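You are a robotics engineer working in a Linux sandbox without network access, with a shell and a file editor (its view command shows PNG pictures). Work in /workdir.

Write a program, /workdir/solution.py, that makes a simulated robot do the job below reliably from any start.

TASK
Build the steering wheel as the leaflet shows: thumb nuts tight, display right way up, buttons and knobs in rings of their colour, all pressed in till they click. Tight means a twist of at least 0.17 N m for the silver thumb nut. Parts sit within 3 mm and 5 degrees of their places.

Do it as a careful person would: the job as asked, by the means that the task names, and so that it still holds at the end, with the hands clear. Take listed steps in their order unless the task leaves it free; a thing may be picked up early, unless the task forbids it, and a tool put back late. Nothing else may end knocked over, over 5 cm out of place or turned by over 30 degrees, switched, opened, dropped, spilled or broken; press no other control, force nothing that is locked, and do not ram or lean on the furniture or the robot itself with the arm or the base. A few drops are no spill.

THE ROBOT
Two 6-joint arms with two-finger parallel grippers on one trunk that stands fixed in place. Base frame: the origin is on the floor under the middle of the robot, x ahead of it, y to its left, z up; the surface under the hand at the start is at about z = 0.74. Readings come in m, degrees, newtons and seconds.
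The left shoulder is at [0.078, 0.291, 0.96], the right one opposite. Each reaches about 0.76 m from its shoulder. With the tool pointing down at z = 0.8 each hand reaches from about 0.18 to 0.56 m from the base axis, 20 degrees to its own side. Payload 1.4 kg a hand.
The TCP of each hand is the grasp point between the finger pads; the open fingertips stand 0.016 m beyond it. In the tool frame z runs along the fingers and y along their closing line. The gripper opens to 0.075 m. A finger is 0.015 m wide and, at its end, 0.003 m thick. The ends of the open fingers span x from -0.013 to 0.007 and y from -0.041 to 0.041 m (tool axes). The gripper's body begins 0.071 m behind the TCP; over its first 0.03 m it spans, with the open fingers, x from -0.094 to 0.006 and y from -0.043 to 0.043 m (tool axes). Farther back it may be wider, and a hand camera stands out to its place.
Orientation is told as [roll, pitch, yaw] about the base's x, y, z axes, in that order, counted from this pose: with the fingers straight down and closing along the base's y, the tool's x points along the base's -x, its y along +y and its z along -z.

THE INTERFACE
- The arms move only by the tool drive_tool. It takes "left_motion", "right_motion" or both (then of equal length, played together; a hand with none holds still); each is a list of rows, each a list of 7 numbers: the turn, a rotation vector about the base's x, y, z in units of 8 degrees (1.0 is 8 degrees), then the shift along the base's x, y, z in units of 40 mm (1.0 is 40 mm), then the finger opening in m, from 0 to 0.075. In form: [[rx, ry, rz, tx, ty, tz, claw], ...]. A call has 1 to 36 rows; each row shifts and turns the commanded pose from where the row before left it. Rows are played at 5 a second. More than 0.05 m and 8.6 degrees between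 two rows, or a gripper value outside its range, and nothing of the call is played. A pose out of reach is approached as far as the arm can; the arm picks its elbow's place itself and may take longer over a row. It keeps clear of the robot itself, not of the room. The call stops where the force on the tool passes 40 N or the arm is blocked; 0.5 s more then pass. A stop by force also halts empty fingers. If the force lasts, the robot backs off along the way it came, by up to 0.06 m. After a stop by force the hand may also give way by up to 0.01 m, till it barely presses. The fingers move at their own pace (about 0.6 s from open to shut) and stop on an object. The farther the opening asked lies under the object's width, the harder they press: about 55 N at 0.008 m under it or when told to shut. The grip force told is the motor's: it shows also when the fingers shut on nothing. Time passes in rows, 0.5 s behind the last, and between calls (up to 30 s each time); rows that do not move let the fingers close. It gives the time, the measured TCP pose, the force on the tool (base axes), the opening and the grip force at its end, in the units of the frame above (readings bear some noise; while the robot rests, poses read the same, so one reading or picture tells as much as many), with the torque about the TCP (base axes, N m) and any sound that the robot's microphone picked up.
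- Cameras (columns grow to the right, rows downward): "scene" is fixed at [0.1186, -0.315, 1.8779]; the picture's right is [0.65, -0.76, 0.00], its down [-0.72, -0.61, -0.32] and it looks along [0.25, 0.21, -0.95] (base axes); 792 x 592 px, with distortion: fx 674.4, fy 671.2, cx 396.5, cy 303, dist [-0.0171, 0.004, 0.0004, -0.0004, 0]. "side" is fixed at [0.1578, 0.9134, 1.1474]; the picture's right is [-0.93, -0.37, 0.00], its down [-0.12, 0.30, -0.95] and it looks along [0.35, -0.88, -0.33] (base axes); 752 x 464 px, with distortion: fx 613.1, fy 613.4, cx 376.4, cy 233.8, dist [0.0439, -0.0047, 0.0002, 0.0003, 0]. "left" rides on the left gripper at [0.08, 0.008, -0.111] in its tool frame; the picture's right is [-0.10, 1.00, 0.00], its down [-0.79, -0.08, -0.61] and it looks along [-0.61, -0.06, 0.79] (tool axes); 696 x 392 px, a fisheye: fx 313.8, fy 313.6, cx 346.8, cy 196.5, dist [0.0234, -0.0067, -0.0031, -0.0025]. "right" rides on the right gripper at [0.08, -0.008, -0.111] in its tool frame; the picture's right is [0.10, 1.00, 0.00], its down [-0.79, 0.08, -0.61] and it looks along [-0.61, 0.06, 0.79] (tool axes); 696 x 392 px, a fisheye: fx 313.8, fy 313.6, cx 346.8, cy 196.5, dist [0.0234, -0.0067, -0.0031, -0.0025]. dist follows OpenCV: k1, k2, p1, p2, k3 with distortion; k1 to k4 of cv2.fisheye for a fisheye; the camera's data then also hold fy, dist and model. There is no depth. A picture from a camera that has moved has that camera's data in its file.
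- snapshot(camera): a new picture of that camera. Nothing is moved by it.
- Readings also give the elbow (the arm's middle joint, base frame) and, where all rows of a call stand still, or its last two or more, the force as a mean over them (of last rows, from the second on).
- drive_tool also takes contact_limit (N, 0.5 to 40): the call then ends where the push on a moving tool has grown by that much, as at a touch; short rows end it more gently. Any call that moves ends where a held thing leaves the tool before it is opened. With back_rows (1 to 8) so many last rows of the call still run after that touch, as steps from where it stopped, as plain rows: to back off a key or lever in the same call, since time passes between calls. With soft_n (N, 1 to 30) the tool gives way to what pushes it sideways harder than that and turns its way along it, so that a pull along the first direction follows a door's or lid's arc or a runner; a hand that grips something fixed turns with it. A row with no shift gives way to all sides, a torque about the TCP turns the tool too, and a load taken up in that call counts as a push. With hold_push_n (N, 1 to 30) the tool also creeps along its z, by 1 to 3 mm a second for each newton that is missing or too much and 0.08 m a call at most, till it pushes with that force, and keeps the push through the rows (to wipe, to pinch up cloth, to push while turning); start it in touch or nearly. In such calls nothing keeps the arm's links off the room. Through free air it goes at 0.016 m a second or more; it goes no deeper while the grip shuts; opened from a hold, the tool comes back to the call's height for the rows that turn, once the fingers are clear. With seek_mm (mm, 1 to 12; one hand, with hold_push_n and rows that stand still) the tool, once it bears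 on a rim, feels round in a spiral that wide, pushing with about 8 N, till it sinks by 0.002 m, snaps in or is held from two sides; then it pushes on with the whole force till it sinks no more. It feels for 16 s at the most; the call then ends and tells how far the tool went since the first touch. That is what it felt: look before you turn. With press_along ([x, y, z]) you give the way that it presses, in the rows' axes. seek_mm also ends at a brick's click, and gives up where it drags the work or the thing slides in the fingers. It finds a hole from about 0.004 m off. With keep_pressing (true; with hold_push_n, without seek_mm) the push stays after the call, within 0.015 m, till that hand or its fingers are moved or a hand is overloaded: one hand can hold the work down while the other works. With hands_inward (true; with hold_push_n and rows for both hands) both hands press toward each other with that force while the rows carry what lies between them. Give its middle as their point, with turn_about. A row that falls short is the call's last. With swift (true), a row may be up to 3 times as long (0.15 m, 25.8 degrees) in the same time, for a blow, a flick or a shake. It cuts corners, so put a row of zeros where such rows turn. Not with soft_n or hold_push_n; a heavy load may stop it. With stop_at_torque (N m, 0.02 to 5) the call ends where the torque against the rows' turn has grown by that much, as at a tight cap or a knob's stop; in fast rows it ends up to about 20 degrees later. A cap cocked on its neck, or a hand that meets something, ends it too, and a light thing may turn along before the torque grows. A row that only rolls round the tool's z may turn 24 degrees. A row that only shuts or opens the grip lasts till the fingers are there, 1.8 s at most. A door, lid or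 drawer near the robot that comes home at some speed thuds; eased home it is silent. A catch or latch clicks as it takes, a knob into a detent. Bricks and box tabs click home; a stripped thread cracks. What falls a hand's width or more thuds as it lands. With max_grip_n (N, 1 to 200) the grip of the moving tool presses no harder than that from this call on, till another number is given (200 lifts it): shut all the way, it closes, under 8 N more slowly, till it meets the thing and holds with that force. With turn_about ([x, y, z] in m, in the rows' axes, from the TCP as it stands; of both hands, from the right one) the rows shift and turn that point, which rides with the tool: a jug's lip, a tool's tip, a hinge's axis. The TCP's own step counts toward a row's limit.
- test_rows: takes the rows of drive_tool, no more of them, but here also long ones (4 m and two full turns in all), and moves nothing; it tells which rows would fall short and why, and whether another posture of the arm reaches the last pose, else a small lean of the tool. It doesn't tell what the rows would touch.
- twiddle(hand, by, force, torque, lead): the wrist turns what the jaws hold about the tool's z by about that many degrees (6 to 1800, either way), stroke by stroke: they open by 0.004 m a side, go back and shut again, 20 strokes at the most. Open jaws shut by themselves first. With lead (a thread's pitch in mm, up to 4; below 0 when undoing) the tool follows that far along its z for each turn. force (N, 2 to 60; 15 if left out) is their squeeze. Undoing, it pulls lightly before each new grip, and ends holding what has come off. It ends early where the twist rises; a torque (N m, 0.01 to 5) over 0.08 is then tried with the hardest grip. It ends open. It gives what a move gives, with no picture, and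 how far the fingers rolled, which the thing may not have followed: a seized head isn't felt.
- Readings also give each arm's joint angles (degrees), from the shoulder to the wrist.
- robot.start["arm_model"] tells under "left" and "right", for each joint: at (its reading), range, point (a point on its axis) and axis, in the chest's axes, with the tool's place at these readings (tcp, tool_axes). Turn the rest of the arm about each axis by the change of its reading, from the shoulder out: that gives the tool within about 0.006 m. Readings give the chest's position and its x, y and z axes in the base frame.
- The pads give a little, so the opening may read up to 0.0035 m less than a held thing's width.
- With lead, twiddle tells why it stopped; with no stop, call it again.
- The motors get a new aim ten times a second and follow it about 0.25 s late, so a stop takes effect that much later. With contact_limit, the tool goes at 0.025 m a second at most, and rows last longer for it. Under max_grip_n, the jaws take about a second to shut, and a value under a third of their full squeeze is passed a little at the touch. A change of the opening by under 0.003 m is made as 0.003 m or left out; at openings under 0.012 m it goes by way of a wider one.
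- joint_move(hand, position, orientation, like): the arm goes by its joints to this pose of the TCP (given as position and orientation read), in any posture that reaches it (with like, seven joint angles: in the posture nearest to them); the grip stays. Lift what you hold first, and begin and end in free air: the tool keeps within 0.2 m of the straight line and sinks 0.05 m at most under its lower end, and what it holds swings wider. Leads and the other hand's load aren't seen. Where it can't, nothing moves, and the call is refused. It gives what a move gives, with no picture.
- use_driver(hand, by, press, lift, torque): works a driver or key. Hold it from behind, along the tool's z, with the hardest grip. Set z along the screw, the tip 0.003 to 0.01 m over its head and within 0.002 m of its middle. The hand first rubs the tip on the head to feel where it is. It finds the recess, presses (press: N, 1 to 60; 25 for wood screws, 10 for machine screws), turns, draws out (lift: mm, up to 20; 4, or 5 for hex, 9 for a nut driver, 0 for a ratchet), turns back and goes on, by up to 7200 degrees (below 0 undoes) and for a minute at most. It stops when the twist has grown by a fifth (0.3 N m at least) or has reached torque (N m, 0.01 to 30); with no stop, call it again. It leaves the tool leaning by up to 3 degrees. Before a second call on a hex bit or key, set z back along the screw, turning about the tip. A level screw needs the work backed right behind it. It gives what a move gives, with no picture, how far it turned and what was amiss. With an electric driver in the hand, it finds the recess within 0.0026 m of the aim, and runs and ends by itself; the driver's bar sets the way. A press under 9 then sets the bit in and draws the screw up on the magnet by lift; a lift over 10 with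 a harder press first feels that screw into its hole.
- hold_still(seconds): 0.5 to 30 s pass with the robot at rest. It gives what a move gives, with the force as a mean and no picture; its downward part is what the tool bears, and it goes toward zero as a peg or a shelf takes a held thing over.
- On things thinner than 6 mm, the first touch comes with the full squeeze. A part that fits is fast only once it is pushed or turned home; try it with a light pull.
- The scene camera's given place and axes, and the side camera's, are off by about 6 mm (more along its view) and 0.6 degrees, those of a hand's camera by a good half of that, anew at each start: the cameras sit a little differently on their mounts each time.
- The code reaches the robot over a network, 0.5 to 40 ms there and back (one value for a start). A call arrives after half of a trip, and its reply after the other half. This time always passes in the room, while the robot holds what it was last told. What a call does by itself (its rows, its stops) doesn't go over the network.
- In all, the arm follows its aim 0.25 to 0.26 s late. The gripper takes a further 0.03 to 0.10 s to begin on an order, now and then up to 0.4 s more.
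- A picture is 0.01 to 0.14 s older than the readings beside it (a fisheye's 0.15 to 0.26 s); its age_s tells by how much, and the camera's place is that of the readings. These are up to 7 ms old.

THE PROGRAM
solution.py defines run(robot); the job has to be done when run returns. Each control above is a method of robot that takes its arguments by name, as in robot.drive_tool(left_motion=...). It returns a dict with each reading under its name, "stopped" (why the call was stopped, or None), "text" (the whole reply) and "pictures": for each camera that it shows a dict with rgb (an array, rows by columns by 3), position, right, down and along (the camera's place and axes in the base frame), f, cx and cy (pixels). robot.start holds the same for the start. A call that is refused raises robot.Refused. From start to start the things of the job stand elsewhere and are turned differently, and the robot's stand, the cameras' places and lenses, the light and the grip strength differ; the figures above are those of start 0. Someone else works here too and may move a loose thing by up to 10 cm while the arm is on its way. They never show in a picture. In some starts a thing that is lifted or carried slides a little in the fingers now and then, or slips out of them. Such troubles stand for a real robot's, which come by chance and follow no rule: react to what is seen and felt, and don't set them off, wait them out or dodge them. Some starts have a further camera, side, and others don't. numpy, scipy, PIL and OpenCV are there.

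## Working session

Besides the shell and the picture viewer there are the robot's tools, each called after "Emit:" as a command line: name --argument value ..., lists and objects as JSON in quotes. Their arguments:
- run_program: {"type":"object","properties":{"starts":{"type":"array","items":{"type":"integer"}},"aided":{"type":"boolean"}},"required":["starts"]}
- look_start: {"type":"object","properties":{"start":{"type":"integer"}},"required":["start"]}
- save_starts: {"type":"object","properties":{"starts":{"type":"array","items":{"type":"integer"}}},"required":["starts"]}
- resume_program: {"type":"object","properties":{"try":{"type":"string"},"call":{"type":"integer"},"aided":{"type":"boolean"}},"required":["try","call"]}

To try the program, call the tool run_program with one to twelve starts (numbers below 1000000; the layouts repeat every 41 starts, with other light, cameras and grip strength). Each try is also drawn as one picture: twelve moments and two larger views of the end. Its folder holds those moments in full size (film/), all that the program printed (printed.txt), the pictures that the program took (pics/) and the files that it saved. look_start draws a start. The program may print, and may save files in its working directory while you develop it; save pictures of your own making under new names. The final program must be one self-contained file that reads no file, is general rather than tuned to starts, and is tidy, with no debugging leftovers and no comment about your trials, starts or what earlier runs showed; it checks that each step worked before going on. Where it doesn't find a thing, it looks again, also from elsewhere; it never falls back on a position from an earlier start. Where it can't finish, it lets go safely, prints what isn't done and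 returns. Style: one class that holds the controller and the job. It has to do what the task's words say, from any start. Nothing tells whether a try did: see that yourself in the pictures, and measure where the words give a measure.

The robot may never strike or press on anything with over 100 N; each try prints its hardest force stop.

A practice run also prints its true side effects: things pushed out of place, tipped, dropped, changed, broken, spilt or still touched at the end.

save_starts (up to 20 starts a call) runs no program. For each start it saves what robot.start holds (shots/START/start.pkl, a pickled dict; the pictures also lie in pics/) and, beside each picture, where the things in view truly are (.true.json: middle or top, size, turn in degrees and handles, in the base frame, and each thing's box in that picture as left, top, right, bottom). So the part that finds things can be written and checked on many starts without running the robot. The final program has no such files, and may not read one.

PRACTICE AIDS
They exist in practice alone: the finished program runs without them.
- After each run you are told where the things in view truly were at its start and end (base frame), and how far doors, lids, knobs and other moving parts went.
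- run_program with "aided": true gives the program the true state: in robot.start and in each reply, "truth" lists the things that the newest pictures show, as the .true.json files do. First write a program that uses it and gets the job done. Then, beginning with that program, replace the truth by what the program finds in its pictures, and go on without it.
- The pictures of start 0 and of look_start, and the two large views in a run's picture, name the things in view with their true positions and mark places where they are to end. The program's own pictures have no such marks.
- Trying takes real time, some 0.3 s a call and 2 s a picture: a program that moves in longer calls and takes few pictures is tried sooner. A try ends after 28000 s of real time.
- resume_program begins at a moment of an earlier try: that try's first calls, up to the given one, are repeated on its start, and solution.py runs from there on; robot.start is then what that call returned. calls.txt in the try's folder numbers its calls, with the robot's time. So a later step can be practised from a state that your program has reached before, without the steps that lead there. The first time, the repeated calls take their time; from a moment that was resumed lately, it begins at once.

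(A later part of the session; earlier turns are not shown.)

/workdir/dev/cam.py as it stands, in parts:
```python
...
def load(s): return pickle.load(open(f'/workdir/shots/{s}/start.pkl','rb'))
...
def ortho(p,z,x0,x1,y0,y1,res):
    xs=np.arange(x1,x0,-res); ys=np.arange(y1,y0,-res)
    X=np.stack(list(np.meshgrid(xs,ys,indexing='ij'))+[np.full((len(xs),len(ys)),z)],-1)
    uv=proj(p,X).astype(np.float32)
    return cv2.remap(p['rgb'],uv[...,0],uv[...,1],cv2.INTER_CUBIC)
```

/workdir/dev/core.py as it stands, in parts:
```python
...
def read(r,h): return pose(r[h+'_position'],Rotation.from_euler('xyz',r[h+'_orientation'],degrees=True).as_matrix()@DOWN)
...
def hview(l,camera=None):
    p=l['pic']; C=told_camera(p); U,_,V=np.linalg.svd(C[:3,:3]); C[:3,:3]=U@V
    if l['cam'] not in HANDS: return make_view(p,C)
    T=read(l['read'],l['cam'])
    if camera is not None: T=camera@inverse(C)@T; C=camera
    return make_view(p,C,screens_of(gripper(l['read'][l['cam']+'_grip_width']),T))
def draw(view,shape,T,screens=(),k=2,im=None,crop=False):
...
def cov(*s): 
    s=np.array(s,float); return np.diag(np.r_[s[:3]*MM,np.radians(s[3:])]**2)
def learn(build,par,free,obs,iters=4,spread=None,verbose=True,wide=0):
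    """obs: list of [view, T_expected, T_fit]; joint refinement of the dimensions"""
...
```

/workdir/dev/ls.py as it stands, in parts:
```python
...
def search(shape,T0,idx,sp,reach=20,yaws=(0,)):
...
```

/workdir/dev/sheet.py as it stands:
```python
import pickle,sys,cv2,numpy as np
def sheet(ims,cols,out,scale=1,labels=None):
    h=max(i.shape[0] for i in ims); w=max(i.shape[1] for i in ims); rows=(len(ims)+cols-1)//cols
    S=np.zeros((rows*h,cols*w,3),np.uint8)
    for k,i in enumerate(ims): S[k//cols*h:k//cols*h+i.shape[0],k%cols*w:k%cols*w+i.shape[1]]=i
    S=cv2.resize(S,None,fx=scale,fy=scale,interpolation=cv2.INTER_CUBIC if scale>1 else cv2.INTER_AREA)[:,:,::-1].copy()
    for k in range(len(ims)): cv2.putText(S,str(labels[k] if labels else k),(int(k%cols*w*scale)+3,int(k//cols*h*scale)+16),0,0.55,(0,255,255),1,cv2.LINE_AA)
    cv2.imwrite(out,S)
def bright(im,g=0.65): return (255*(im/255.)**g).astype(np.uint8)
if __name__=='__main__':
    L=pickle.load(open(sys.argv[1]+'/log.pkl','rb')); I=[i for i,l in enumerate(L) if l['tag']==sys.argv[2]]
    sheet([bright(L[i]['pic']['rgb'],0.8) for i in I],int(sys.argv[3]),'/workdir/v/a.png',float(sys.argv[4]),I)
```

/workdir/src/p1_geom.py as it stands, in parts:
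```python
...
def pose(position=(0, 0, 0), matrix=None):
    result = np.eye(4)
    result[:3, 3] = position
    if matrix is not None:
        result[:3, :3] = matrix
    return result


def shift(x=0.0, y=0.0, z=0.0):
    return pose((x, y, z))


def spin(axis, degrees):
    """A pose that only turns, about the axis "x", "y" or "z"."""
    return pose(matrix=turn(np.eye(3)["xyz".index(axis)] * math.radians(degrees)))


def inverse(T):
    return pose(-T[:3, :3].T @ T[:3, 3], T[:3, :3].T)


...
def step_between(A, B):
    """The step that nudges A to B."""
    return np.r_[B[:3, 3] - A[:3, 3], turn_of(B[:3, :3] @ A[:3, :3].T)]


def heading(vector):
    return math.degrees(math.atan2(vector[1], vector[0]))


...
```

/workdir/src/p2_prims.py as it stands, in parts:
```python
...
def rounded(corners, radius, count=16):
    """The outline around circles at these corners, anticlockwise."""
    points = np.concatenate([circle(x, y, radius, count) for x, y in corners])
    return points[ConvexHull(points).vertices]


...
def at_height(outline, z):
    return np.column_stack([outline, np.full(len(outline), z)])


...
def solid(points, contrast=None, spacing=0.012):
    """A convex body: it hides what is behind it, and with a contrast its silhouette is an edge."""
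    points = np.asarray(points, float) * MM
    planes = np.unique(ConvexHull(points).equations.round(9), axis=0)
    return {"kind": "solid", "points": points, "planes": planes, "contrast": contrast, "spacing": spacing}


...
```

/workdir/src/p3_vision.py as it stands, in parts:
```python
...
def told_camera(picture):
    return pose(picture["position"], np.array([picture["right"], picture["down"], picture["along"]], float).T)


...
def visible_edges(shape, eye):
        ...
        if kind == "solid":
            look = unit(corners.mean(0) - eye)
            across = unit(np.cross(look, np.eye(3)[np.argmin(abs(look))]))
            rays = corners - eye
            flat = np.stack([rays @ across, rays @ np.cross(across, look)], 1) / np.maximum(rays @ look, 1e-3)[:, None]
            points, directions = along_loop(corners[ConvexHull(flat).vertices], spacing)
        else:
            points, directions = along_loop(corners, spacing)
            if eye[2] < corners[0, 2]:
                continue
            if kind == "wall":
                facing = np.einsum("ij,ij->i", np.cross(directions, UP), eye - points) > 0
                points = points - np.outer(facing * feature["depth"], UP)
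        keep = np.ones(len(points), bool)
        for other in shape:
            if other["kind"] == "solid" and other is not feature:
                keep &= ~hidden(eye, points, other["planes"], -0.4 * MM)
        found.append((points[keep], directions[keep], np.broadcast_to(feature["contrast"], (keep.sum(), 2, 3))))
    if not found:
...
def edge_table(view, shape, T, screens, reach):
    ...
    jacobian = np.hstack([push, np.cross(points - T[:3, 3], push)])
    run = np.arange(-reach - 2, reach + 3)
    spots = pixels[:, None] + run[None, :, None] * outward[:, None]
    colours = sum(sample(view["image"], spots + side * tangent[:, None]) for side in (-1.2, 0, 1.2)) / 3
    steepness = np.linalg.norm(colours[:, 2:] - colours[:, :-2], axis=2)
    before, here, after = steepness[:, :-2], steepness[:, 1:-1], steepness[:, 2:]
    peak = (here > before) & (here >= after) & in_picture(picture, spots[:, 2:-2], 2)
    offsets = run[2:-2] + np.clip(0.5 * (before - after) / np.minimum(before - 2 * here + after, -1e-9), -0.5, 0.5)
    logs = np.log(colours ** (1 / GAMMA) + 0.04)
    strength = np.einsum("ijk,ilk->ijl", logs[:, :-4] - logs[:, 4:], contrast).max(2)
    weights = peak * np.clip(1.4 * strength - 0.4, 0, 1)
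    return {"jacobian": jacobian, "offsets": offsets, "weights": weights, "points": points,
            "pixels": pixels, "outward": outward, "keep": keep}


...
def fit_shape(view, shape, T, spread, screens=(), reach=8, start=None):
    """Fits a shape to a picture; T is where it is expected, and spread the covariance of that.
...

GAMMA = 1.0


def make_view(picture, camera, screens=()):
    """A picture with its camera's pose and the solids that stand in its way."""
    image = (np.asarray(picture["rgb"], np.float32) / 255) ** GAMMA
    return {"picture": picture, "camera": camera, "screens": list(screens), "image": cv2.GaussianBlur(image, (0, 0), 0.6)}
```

View /workdir/v/a.png

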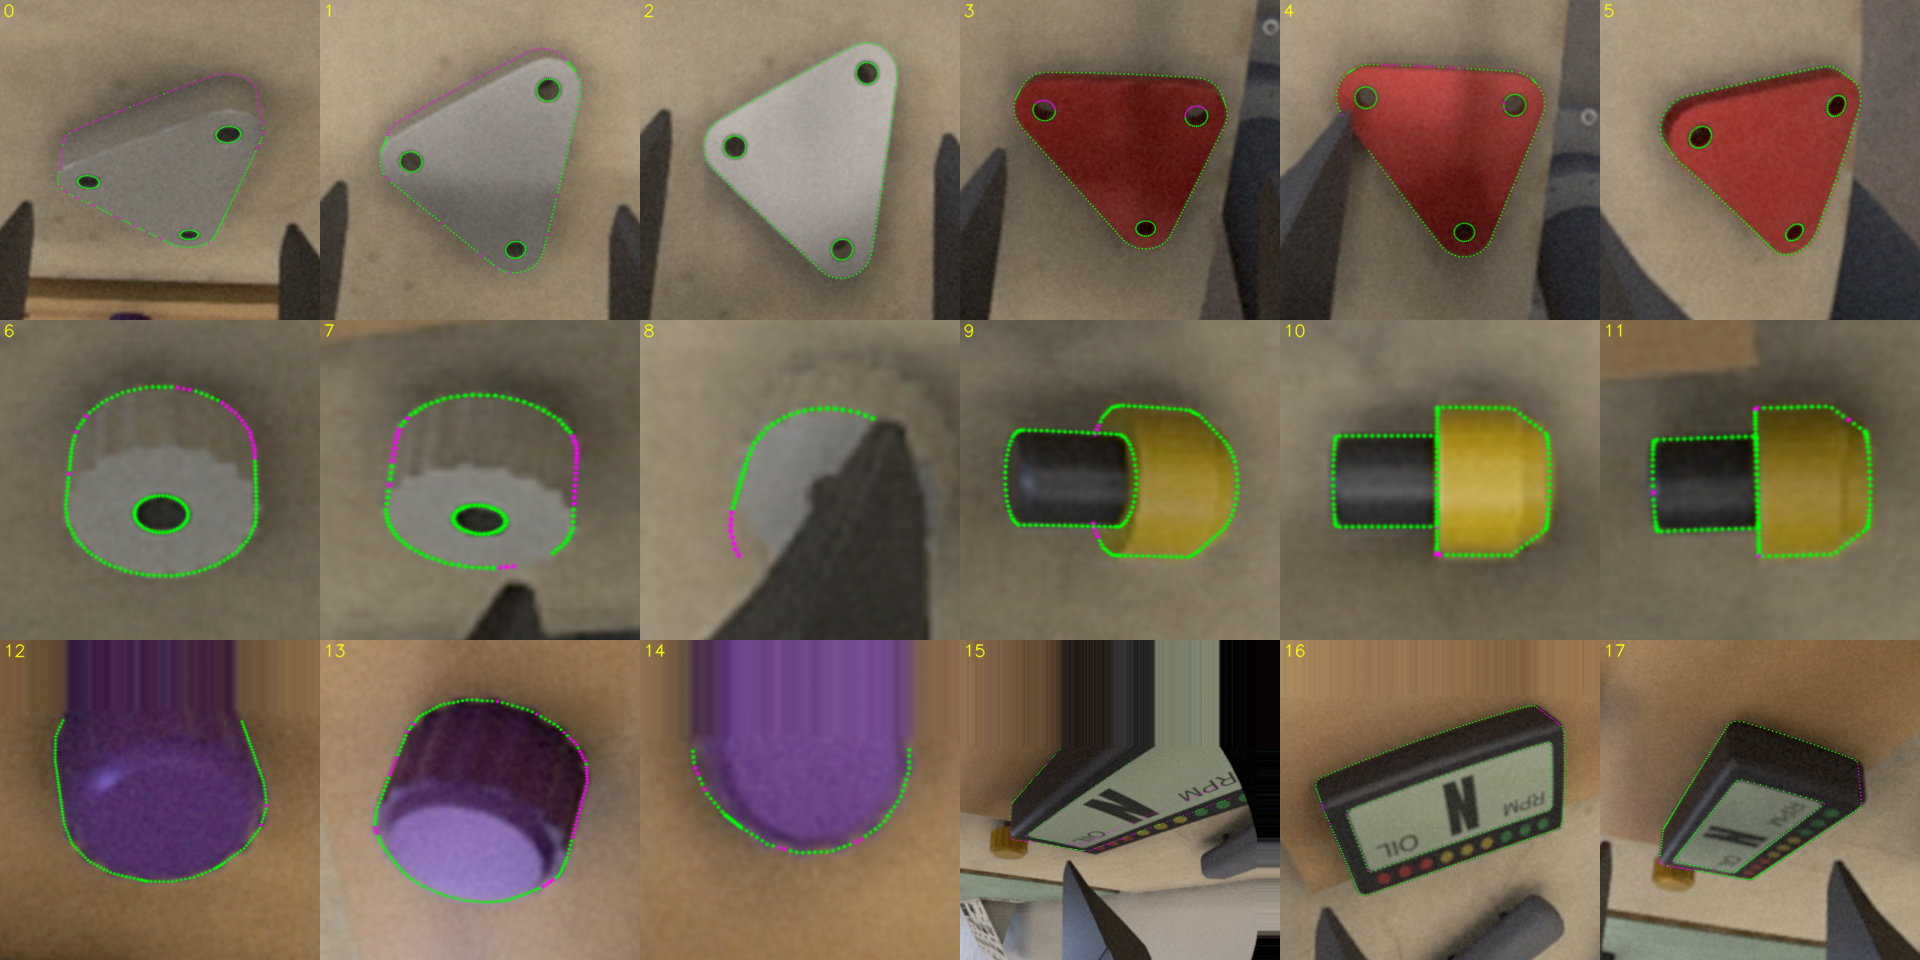

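```bash
cd /workdir/dev; cat > lg.py <<'E'
from ls import *
import ls
def pillow(p):
    P=[]
    for z,inset in((0,p['i0']),(p['z0'],0),(p['h']-p['z1'],0),(p['h']-p['z1']*.3,p['i1']*.3),(p['h'],p['i1'])):
        r=p['r']-inset*.5; P.append(at_height(rounded([(a*(p['x']-inset-r),b*(p['y']-inset-r)) for a in(1,-1) for b in(1,-1)],r,16),z))
    return [solid(np.concatenate(P),np.array([-1.5,0,.7]),.008)]
par=dict(x=44,y=13.5,h=18,r=6,i0=3,z0=3,i1=5,z1=5)
ls.SZ=.9
from cam import load,ortho
o=ortho(load(0)['pictures']['scene'],.755,.5,.75,-.5,0,.001); g=o.astype(float).sum(2)<330
n,lab,st,c=cv2.connectedComponentsWithStats(g.astype(np.uint8)); G=[]
for k in range(1,n):
    if 1500<st[k,4]<3500:
        P=np.argwhere(lab==k); m=P.mean(0); d=np.linalg.svd(P-m,full_matrices=False)[2][0]; G.append(shift(.75-m[0]*MM,-m[1]*MM,.748)@spin('z',heading(d))); print(G[-1][:3,3],heading(d))
obs=[]
for T in G[-2:]: obs+=search(pillow(par),T,range(42,57),cov(10,10,3,2,2,5),14)
obs=[o for o in obs if np.linalg.norm(o[0]['camera'][:3,3]-o[2][:3,3])<.3]
for o in obs: o[1]=pose(o[1][:3,3]*[1,1,0]+[0,0,.748])@spin('z',heading(o[1][:,0]))
learn(pillow,par,list(par),obs,10,cov(10,10,3,2,2,5),wide=2.5)
obs.sort(key=lambda o:np.linalg.norm(o[0]['camera'][:3,3]-o[2][:3,3]))
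ims=[cv2.resize(draw(o[0],pillow(par),o[2],k=3,crop=int(3*314*.12/np.linalg.norm(o[0]['camera'][:3,3]-o[2][:3,3]))),(320,320)) for o in obs[:6]]
sheet(ims,6,'../v/a.png',1)
L6=pickle.load(open('../runs/006_start0/log.pkl','rb'))
sheet([bright(load(3)['pictures']['left']['rgb'][120:,130:570],.55),bright(L6[8]['pic']['rgb'][120:,130:570],.55)],2,'../v/b.png',2.2)
E
python lg.py
```

```text
[ 0.69034155 -0.02430803  0.748     ] 51.55609095190295
  43 0.1 61;  44 0.07 58;  45 0.52 62;  46 0.2 61;  51 0.53 66;  52 0.4 66;  54 0.2 91;  55 0.13 103;  56 0.12 100;
numpy/_core/fromnumeric.py:3860: RuntimeWarning: Mean of empty slice.
  return _methods._mean(a, axis=axis, dtype=dtype,
numpy/_core/_methods.py:144: RuntimeWarning: invalid value encountered in scalar divide
  ret = ret.dtype.type(ret / rcount)
Traceback (most recent call last):
  File "/workdir/dev/lg.py", line 20, in <module>
    learn(pillow,par,list(par),obs,10,cov(10,10,3,2,2,5),wide=2.5)
    ~~~~~^^^^^^^^^^^^^^^^^^^^^^^^^^^^^^^^^^^^^^^^^^^^^^^^^^^^^^^^^
  File "/workdir/dev/core.py", line 56, in learn
    print('rms,share',np.round(np.mean(rs,0),3),'min share',np.round(np.min(rs,0)[1],2)); sd=np.sqrt(np.diag(np.linalg.inv(H)))
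                                                                     ~~~~~~^^^^^^
ValueError: zero-size array to reduction operation minimum which has no identity
```

View /workdir/v/a.png

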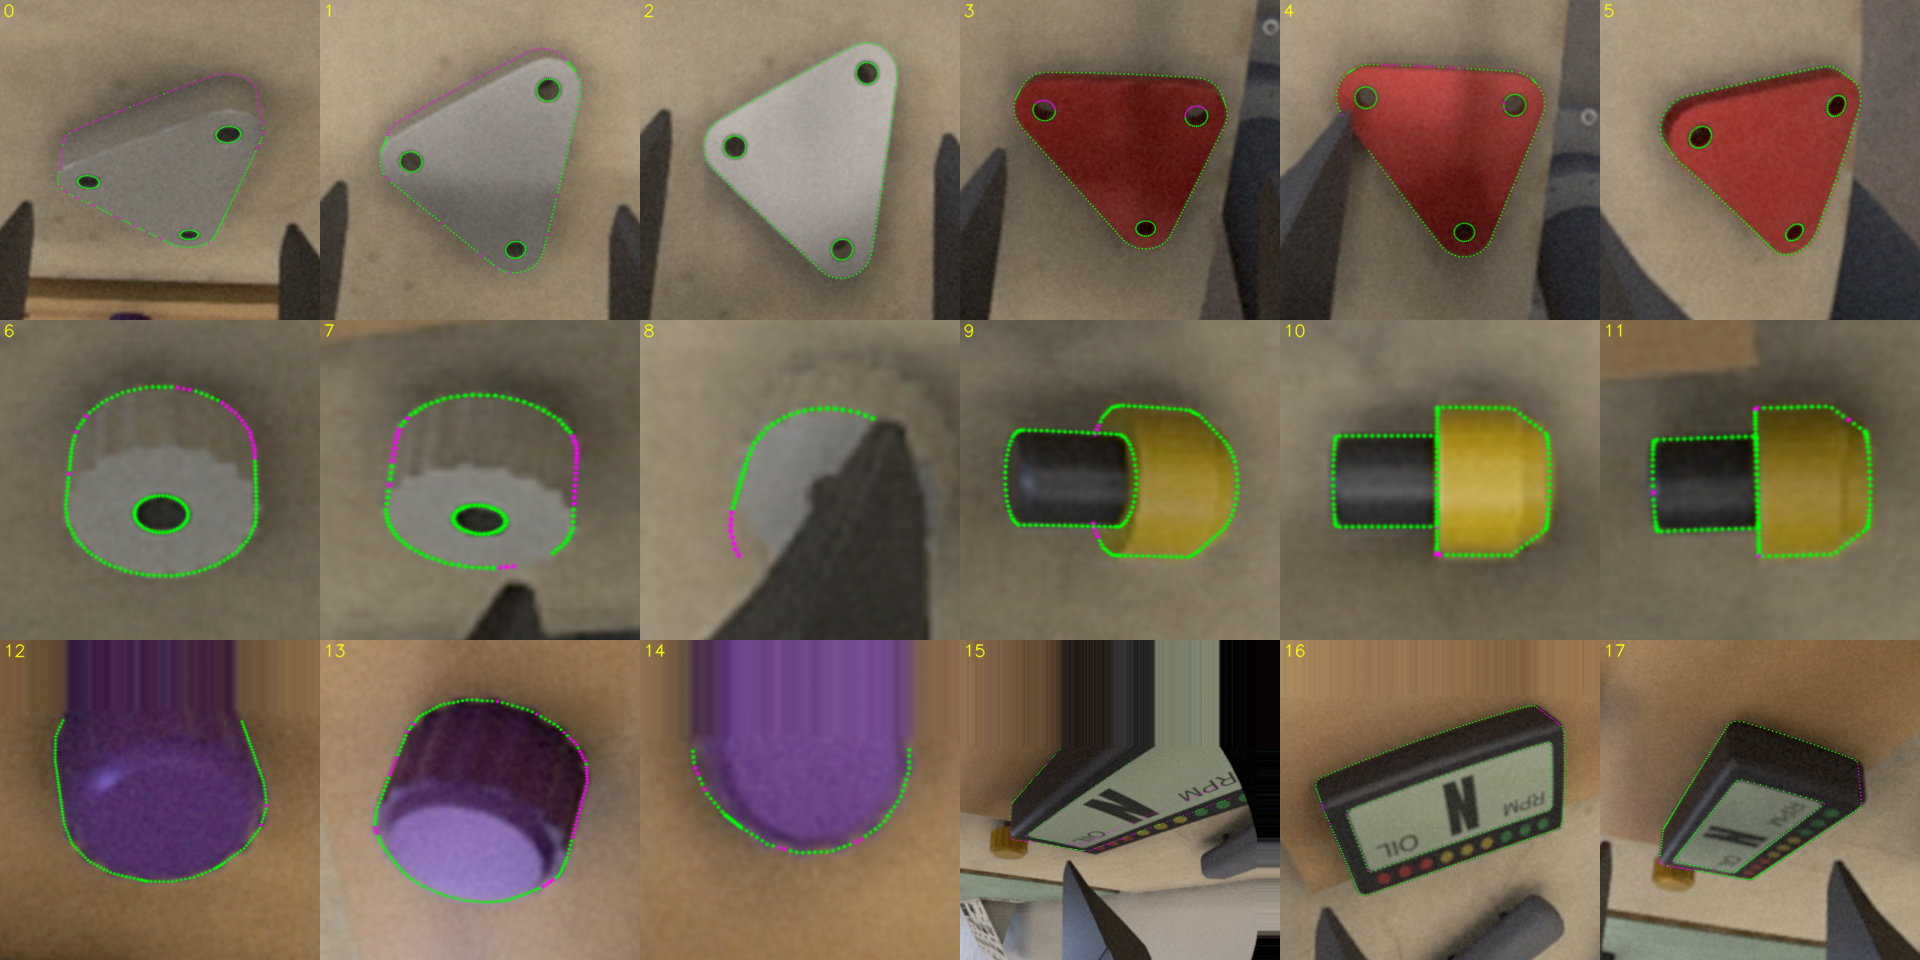

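View /workdir/v/b.png

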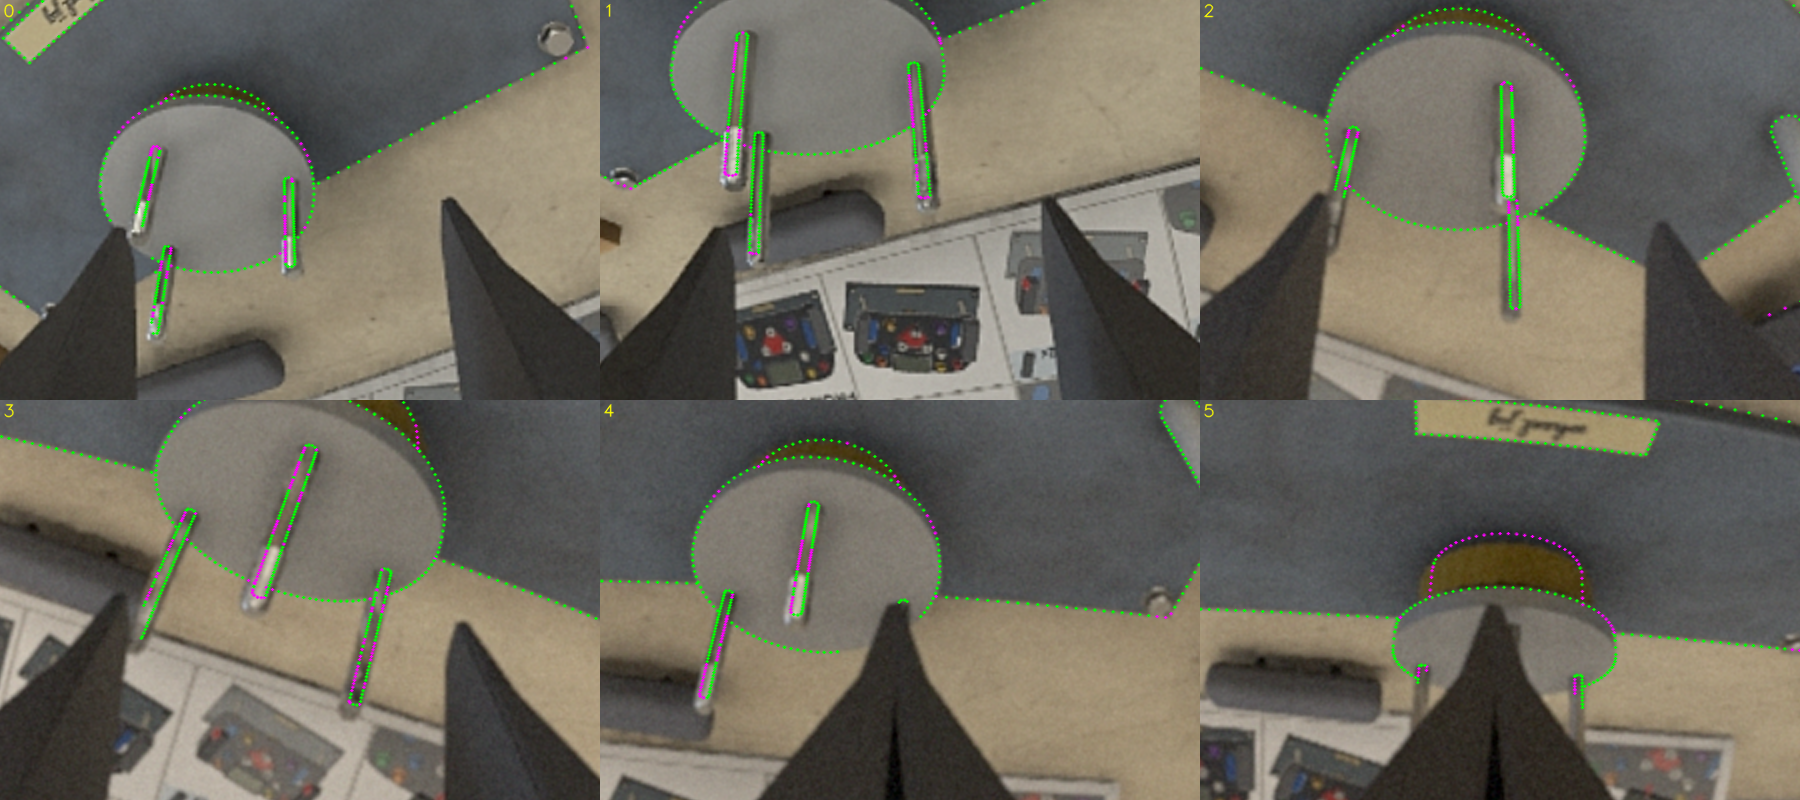

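```bash
cd /workdir/dev; cat > lf.py <<'E'
from core import *
from cam import load
L6=pickle.load(open('../runs/006_start0/log.pkl','rb'))
def finger(p,w,s):
    P=[]
    for k in range(3):
        z=p[f'z{k}']; P+=[(p['xf'],0,z),(p['xf'],p[f't{k}'],z),(p[f'b{k}'],0,z),(p[f'b{k}'],p[f't{k}']*.5,z)]
    return np.array([(x,s*(y+w/2),z) for x,y,z in P])
def build(w):
    def f(p):
        S=[]
        for s in(1,-1):
            P=finger(p,w+p['dw'],s); S+=[solid(P[:8],np.array([-.7,-.7,0]),.006),solid(P[4:],np.array([-.7,-.7,0]),.01)]
        return S
    return f
par=dict(xf=7,z0=16,z1=-5,z2=-40,t0=2,t1=7,t2=22,b0=-4,b1=-20,b2=-58,dw=0)
obs=[]
for s in range(0,30):
    d=load(s)
    for h in HANDS:
        p=d['pictures'][h]; C=told_camera(p); U,_,V=np.linalg.svd(C[:3,:3]); C[:3,:3]=U@V
        v=make_view(p,inverse(read(d,h))@C); f=fit_shape(v,build(75)(par),np.eye(4),cov(3,3,3,.4,.4,.4),reach=16)
        obs.append([v,np.eye(4),f['pose']])
learn(build(75),par,['t0','t1','t2','b0','b1','b2','z0','z1','xf'],obs,12,cov(3,3,3,.4,.4,.4),wide=4)
D=np.array([step_between(np.eye(4),o[2])*[1e3,1e3,1e3,57.3,57.3,57.3] for o in obs]); print(D[0::2].mean(0).round(2),D[1::2].mean(0).round(2),D.std(0).round(2))
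for h in HANDS: print((inverse(read(d,h))@told_camera(d['pictures'][h])).round(4))
v=hview(L6[8]); v=make_view(v['picture'],inverse(read(L6[8]['read'],L6[8]['cam']))@v['camera']); print(L6[8]['cam'],L6[8]['read']['left_grip_width'])
sheet([draw(o[0],build(75)(par),o[2],k=2)[260:,260:1140] for o in obs[:3]]+[draw(v,build(0)(par),obs[0][2],k=2)[260:,260:1140]],2,'../v/b.png',1)
E
python lf.py
```

```text
rms,share [0.8   0.548] min share 0.36
t0=3.89(0.05) t1=0.95(0.04) t2=17.67(0.05) b0=-13.95(0.45) b1=-6.28(0.39) b2=-44.21(0.39) z0=14.78(0.05) z1=15.18(0.07) xf=6.91(0.38)
[ 0.05 -0.64 -1.25  0.13 -0.13 -0.13] [-0.09 -0.52 -0.78  0.01 -0.03  0.18] [2.79 2.09 3.27 0.23 0.21 0.24]
[[-0.0988 -0.7869 -0.6091  0.0802]
 [ 0.9951 -0.0773 -0.0617  0.0078]
 [ 0.0015 -0.6122  0.7908 -0.1114]
 [ 0.      0.      0.      1.    ]]
[[ 0.0951 -0.7871 -0.6094  0.0797]
 [ 0.9955  0.0762  0.057  -0.0076]
 [ 0.0016 -0.612   0.7907 -0.111 ]
 [ 0.      0.      0.      1.    ]]
right 0.0748
```

View /workdir/v/b.png

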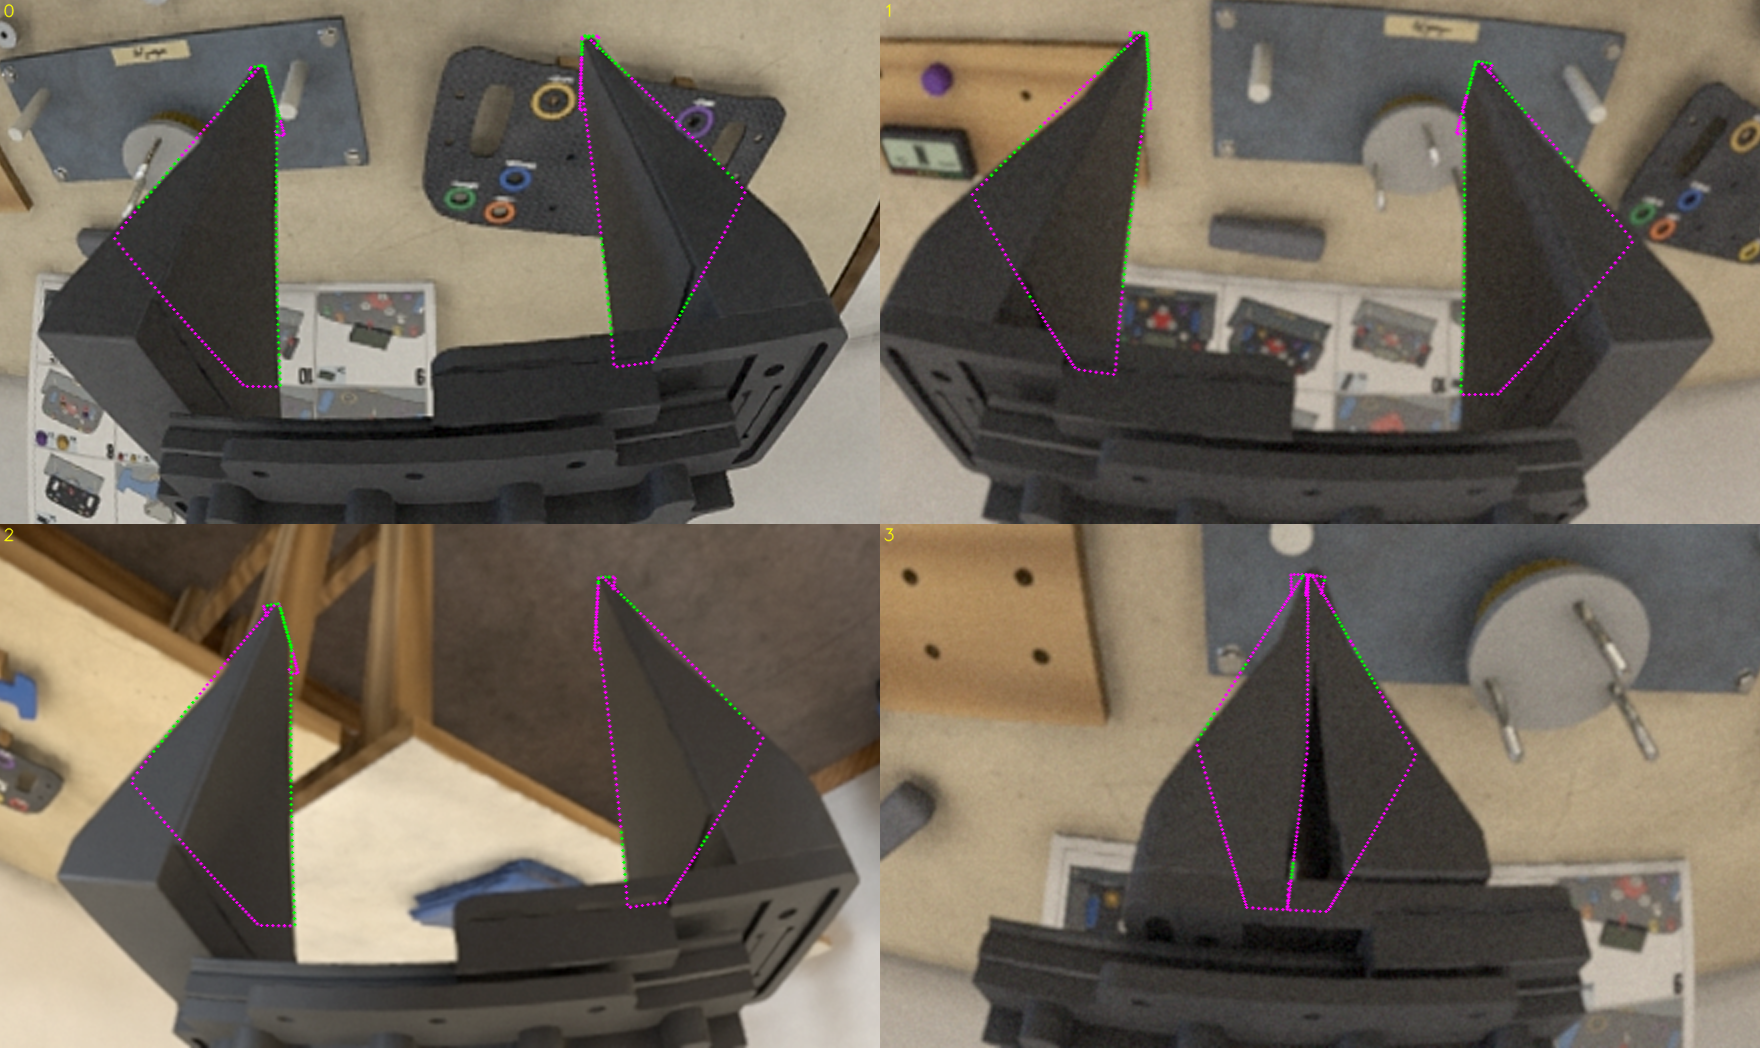

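```bash
cd /workdir; python - <<'E'
import re
s=open('src/p3_vision.py').read()
s=s.replace("""            if eye[2] < corners[0, 2]:
                continue
""","""            if np.cross(corners, np.roll(corners, -1, axis=0)).sum(0) @ (eye - corners.mean(0)) < 0:
                continue
""")
s=s.replace("logs = np.log(colours ** (1 / GAMMA) + 0.04)","logs = np.log(colours + 0.04)").replace('GAMMA = 1.0\n\n\n','').replace('(np.asarray(picture["rgb"], np.float32) / 255) ** GAMMA','np.asarray(picture["rgb"], np.float32) / 255')
open('src/p3_vision.py','w').write(s)
E
cd dev; cat > lf.py <<'E'
from core import *
from cam import load
L6=pickle.load(open('../runs/006_start0/log.pkl','rb')); L7=pickle.load(open('../runs/007_start0/log.pkl','rb'))
ZO=[-48,-38,-22,-10,3,13]; ZI=[13,0,-20]
def finger(p,w,s):
    P=[(7,p[f't{k}'],z) for k,z in enumerate(ZO)]+[(7,1.2,p['tz']),(p['tx'],0,15.5)]+[(p[f'b{k}'],p[f's{k}'],z) for k,z in enumerate(ZI)]
    P=np.array([(x,s*(y+w/2),z) for x,y,z in P]); return P if s<0 else P[::-1]
def build(w):
    return lambda p:[{'kind':'mark','points':finger(p,w+p['dw'],s)*MM,'contrast':np.array([-.7,-.7,0]),'spacing':.008} for s in(1,-1)]
par=dict(t0=21,t1=17,t2=12,t3=7.5,t4=4.5,t5=2.7,tz=15.5,tx=4,b0=-6,b1=-16,b2=-36,s0=0,s1=0,s2=0,dw=0)
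obs=[]; sp=cov(3,3,3,.3,.3,.3)
def tv(p,T):
    C=told_camera(p); U,_,V=np.linalg.svd(C[:3,:3]); C[:3,:3]=U@V; return make_view(p,inverse(T)@C)
if __name__=='__main__':
  for s in range(0,41):
    d=load(s)
    for h in HANDS:
        v=tv(d['pictures'][h],read(d,h)); f=fit_shape(v,build(75)(par),np.eye(4),sp,reach=18); obs.append([v,np.eye(4),f['pose']])
  free=[k for k in par if k not in('dw','s0')]
  for k in range(3):
    learn(build(75),par,free,obs,8,sp,wide=3)
    D=np.array([step_between(np.eye(4),o[2])*[1e3,1e3,1e3,57.3,57.3,57.3] for o in obs]); print(D[0::2].mean(0).round(2),D[1::2].mean(0).round(2),D.std(0).round(2))
    for o in obs: o[2]=fit_shape(o[0],build(75)(par),np.eye(4),sp,reach=18)['pose']
  for l in L6[7:18:2]+L7[17:21]+L7[27:31]:
    h=l['cam']; v=tv(l['pic'],read(l['read'],h)); w=l['read'][h+'_grip_width']*1e3; f=fit_shape(v,build(w)(par),np.eye(4),sp,reach=18); print(h,w,round(f['share'],2),(step_between(np.eye(4),f['pose'])*[1e3,1e3,1e3,57.3,57.3,57.3]).round(1))
    if w<5: last=(v,build(w)(par),f['pose'])
  sheet([draw(o[0],build(75)(par),o[2],k=2)[260:660,260:1140] for o in obs[:3]]+[draw(*last,k=2)[260:660,260:1140]],2,'../v/b.png',1)
E
python lf.py
```

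```text
numpy/_core/fromnumeric.py:3860: RuntimeWarning: Mean of empty slice.
  return _methods._mean(a, axis=axis, dtype=dtype,
numpy/_core/_methods.py:144: RuntimeWarning: invalid value encountered in scalar divide
  ret = ret.dtype.type(ret / rcount)
Traceback (most recent call last):
  File "/workdir/dev/lf.py", line 21, in <module>
    learn(build(75),par,free,obs,8,sp,wide=3)
    ~~~~~^^^^^^^^^^^^^^^^^^^^^^^^^^^^^^^^^^^^
  File "/workdir/dev/core.py", line 56, in learn
    print('rms,share',np.round(np.mean(rs,0),3),'min share',np.round(np.min(rs,0)[1],2)); sd=np.sqrt(np.diag(np.linalg.inv(H)))
                                                                     ~~~~~~^^^^^^
ValueError: zero-size array to reduction operation minimum which has no identity
```

View /workdir/v/b.png

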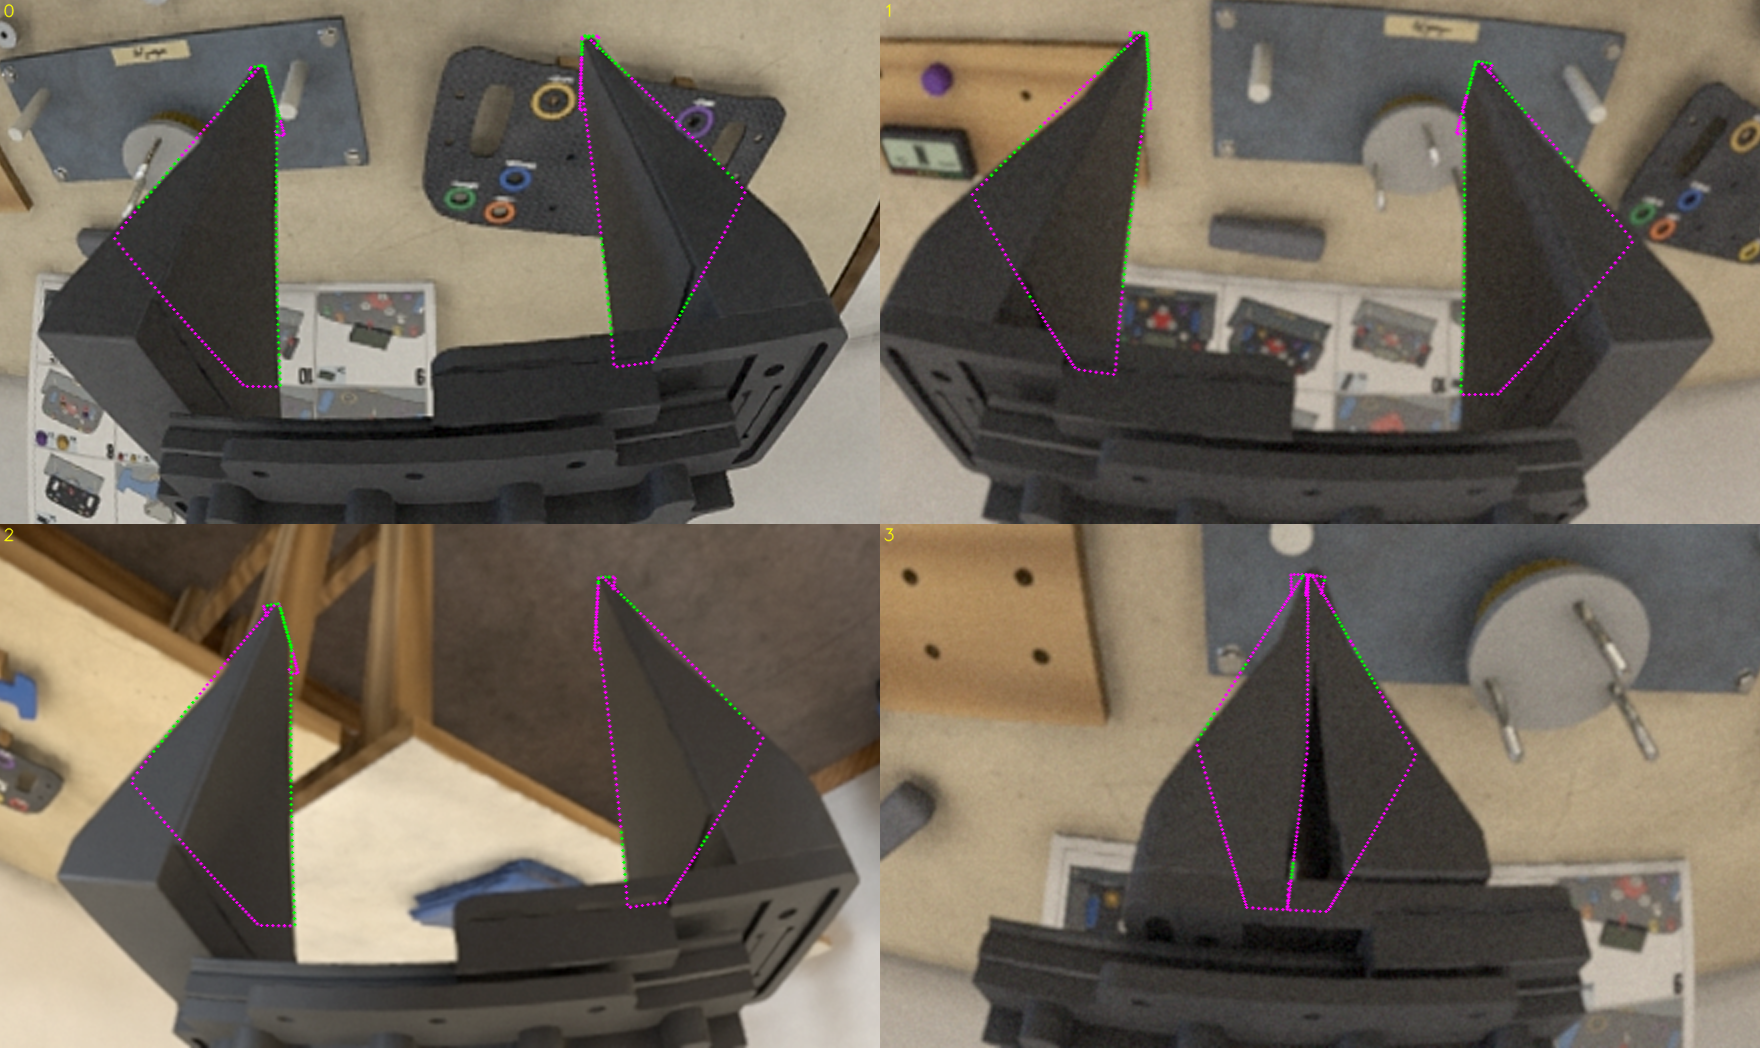

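```bash
cd /workdir/dev; sed -i 's/return P if s<0 else P\[::-1\]/return P if s>0 else P[::-1]/' lf.py; python lf.py 2>&1 | tail -30
```

```text
rms,share [0.238 0.601] min share 0.42
t0=22.16(0.08) t1=18.07(0.08) t2=11.27(0.07) t3=6.77(0.06) t4=4.68(0.05) t5=2.86(0.07) tz=14.80(0.13) tx=4.36(0.11) b0=-5.76(0.15) b1=-17.38(0.39) b2=-36.20(0.34) s1=0.07(0.09) s2=1.48(0.08)
[-0.17 -0.55 -0.55  0.05  0.04  0.02] [-0.76 -0.12  0.42  0.09  0.01  0.  ] [2.77 2.03 3.41 0.17 0.16 0.12]
rms,share [0.238 0.601] min share 0.42
t0=22.14(0.08) t1=18.05(0.08) t2=11.25(0.07) t3=6.75(0.06) t4=4.66(0.05) t5=2.84(0.07) tz=14.73(0.13) tx=4.48(0.11) b0=-5.79(0.15) b1=-17.37(0.39) b2=-36.10(0.33) s1=0.07(0.09) s2=1.45(0.08)
[-0.13 -0.54 -0.54  0.05  0.04  0.02] [-0.73 -0.12  0.42  0.09  0.01  0.01] [2.77 2.03 3.4  0.17 0.17 0.12]
rms,share [0.239 0.601] min share 0.42
t0=22.12(0.08) t1=18.03(0.08) t2=11.23(0.07) t3=6.74(0.06) t4=4.65(0.05) t5=2.83(0.07) tz=14.69(0.13) tx=4.48(0.11) b0=-5.80(0.15) b1=-17.36(0.39) b2=-36.09(0.33) s1=0.06(0.09) s2=1.44(0.08)
[-0.13 -0.54 -0.54  0.05  0.04  0.02] [-0.72 -0.12  0.42  0.09  0.01  0.01] [2.77 2.03 3.4  0.17 0.17 0.12]
right 0.0 0.41 [-2.  -0.   4.  -0.1 -0.2 -0.2]
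right 0.0 0.38 [-1.9 -0.   3.5 -0.1 -0.2 -0.2]
right 0.0 0.41 [-2.3  0.   3.7 -0.1 -0.3 -0.3]
right 0.0 0.41 [-0.5 -0.9  1.  -0.1 -0.4 -0.2]
right 0.0 0.4 [-1.  -0.1  3.2 -0.1 -0.3 -0.3]
right 0.0 0.4 [-1.9  0.   4.  -0.2 -0.1 -0.2]
left 75.0 0.66 [ 1.1 -1.8 -1.3  0.2 -0.1  0.1]
left 75.0 0.68 [ 0.9 -1.6 -1.1  0.2 -0.1  0. ]
left 75.0 0.63 [ 0.5 -2.2 -0.6  0.2 -0.1 -0. ]
left 75.0 0.64 [ 0.5 -1.7 -0.6  0.1 -0.   0. ]
right 75.0 0.58 [ 4.3 -0.8 -4.   0.  -0.1 -0.1]
right 75.0 0.64 [ 4.6 -0.8 -3.9 -0.  -0.2  0. ]
right 75.0 0.56 [ 4.  -1.  -3.7  0.1 -0.1  0. ]
right 75.0 0.6 [ 4.3 -1.  -3.7  0.1 -0.2  0. ]
```

View /workdir/v/b.png

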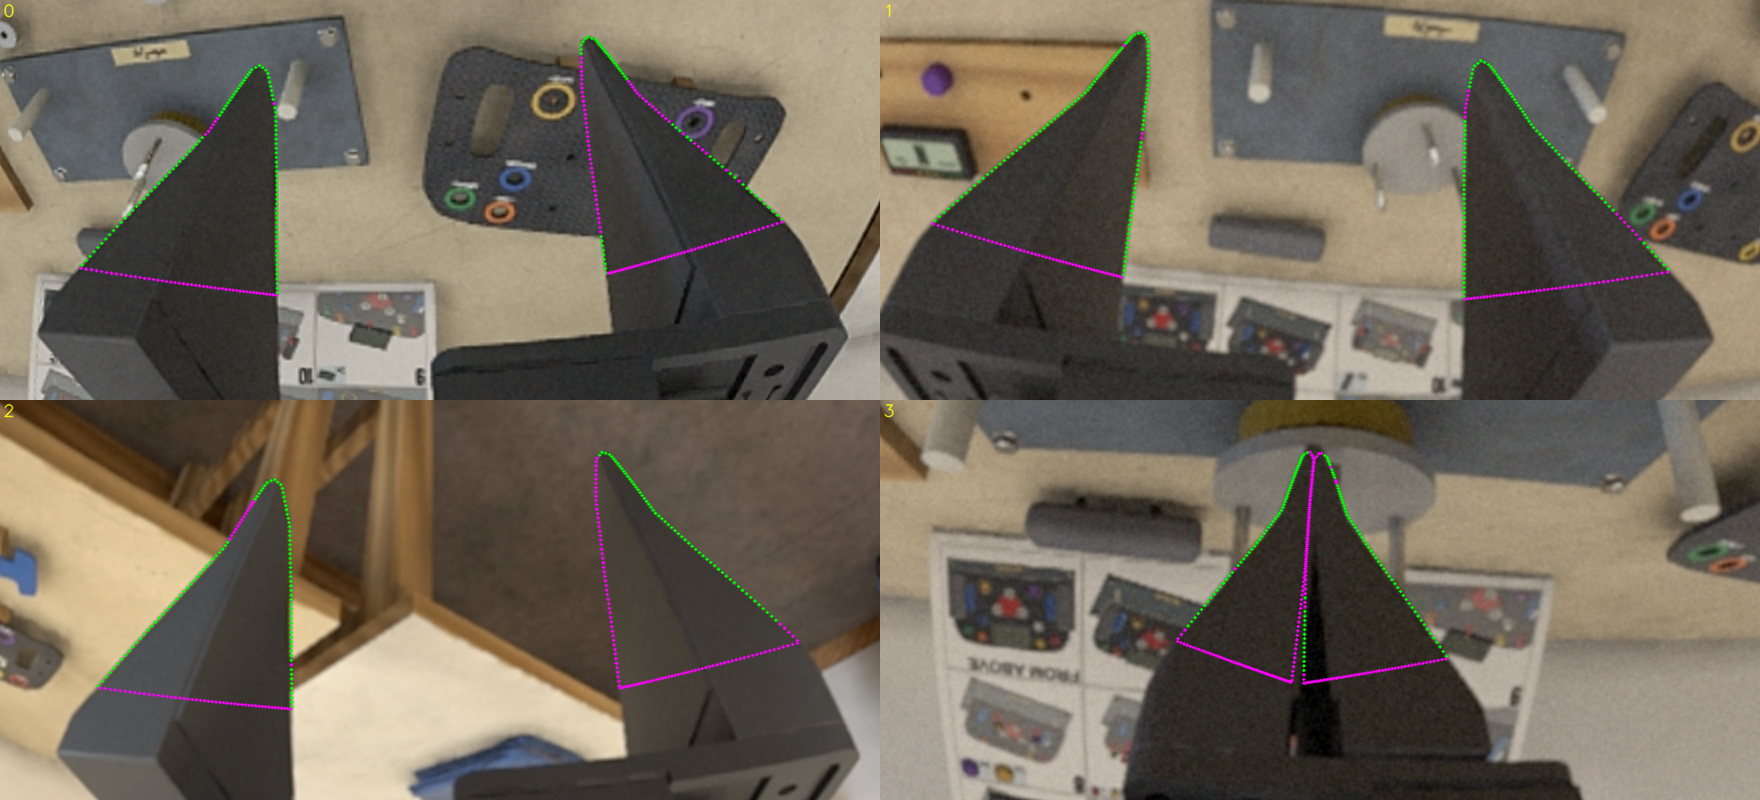

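```bash
cd /workdir/dev; python -c "
import pickle,numpy as np
from cam import load
p=pickle.load(open('jig3.pkl','rb'))[0]; print({k:round(v,1) for k,v in p.items()})
d=load(0); print([j['range'] for j in d['arm_model']['left']['joints']] if 'joints' in d['arm_model']['left'] else d['arm_model']['left'].keys())
p=d['pictures']['left']; print(p['position'],p['right'],p['along'])
"; python lw2.py | head -3
```

```text
{'hw': np.float64(139.7), 'y0': np.float64(-85.2), 'y1': np.float64(39.3), 'bz': np.float64(7.1), 'lw': np.float64(30.3), 'l0': np.float64(-82.9), 'l1': np.float64(-69.4), 'lx': np.float64(-0.0), 'dr': np.float64(37.0), 'dz': np.float64(39.7), 'dt': np.float64(6.7), 'hr': np.float64(26.5), 'px': np.float64(105.4), 'py': np.float64(-52.4), 'pr': np.float64(6.0), 'pz': np.float64(57.8), 'sx': np.float64(27.3), 'sy': np.float64(10.1), 'sb': np.float64(-25.7), 'sr': np.float64(1.3), 'sz': np.float64(78.6), 'cx': 131, 'c0': -85, 'c1': 20, 'cr': 6, 'cz': 10, 'wx': np.float64(-316.4), 'wy': np.float64(25.4), 'wa': np.float64(-14.2), 'wz': 26}
dict_keys(['at', 'range', 'point', 'axis', 'slides', 'tcp', 'tool_axes'])
[0.2161 0.1654 1.1022] [ 1.095e-01  9.940e-01 -4.000e-04] [ 0.6151 -0.068  -0.7855]
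rms,share [0.343 0.916] min share 0.74
bo=11.23(0.02) bi=7.43(0.03) ko=14.51(0.03) ki=10.87(0.03) th=4.02(0.13) o0=-0.04(0.07) o1=-0.05(0.14) o2=-0.03(0.19) o3=-0.01(0.21) o4=-0.06(0.23) o5=-0.15(0.21) o6=-0.23(0.23) o7=-0.19(0.14) o8=-0.12(0.10) o9=-0.05(0.11) o10=-0.01(0.15) o11=0.02(0.19) o12=0.07(0.18) o13=0.06(0.16) o14=0.08(0.13) o15=0.08(0.08) s0=0.03(0.09) s1=0.16(0.11) s2=0.14(0.28) s3=0.04(0.33) s4=-0.48(0.39) s5=0.03(0.32) s6=0.09(0.14) s7=0.01(0.12) s8=0.38(0.24) s9=0.12(0.17) s10=0.10(0.17) s11=0.36(0.25) sx=26.99(0.05) sy=9.85(0.06) sb=-26.14(0.08) sr=3.37(0.03) dx=25.02(0.07) dy=61.80(0.08) dr=3.24(0.05) gx=115.94(0.07) g1=9.82(0.08) g2=-30.06(0.08) gr=3.44(0.04) kr=4.46(0.04)
[[39.4, -61.8], [74.8, -62.0], [88.6, -63.2], [100.5, -65.7], [110.5, -67.4], [119.8, -63.4], [128.0, -56.7], [130.3, -44.9], [130.9, -9.3], [130.2, 28.2], [128.1, 52.1], [121.5, 66.7], [112.2, 80.4], [97.2, 85.7], [78.8, 89.1], [39.4, 89.7]] [[80.1, 12.3], [79.9, -34.0], [82.7, -39.4], [86.5, -42.2], [94.6, -41.6], [97.2, -37.7], [99.0, -33.9], [98.7, 12.2], [97.1, 15.9], [94.4, 18.0], [86.9, 17.9], [82.9, 17.0]]
```

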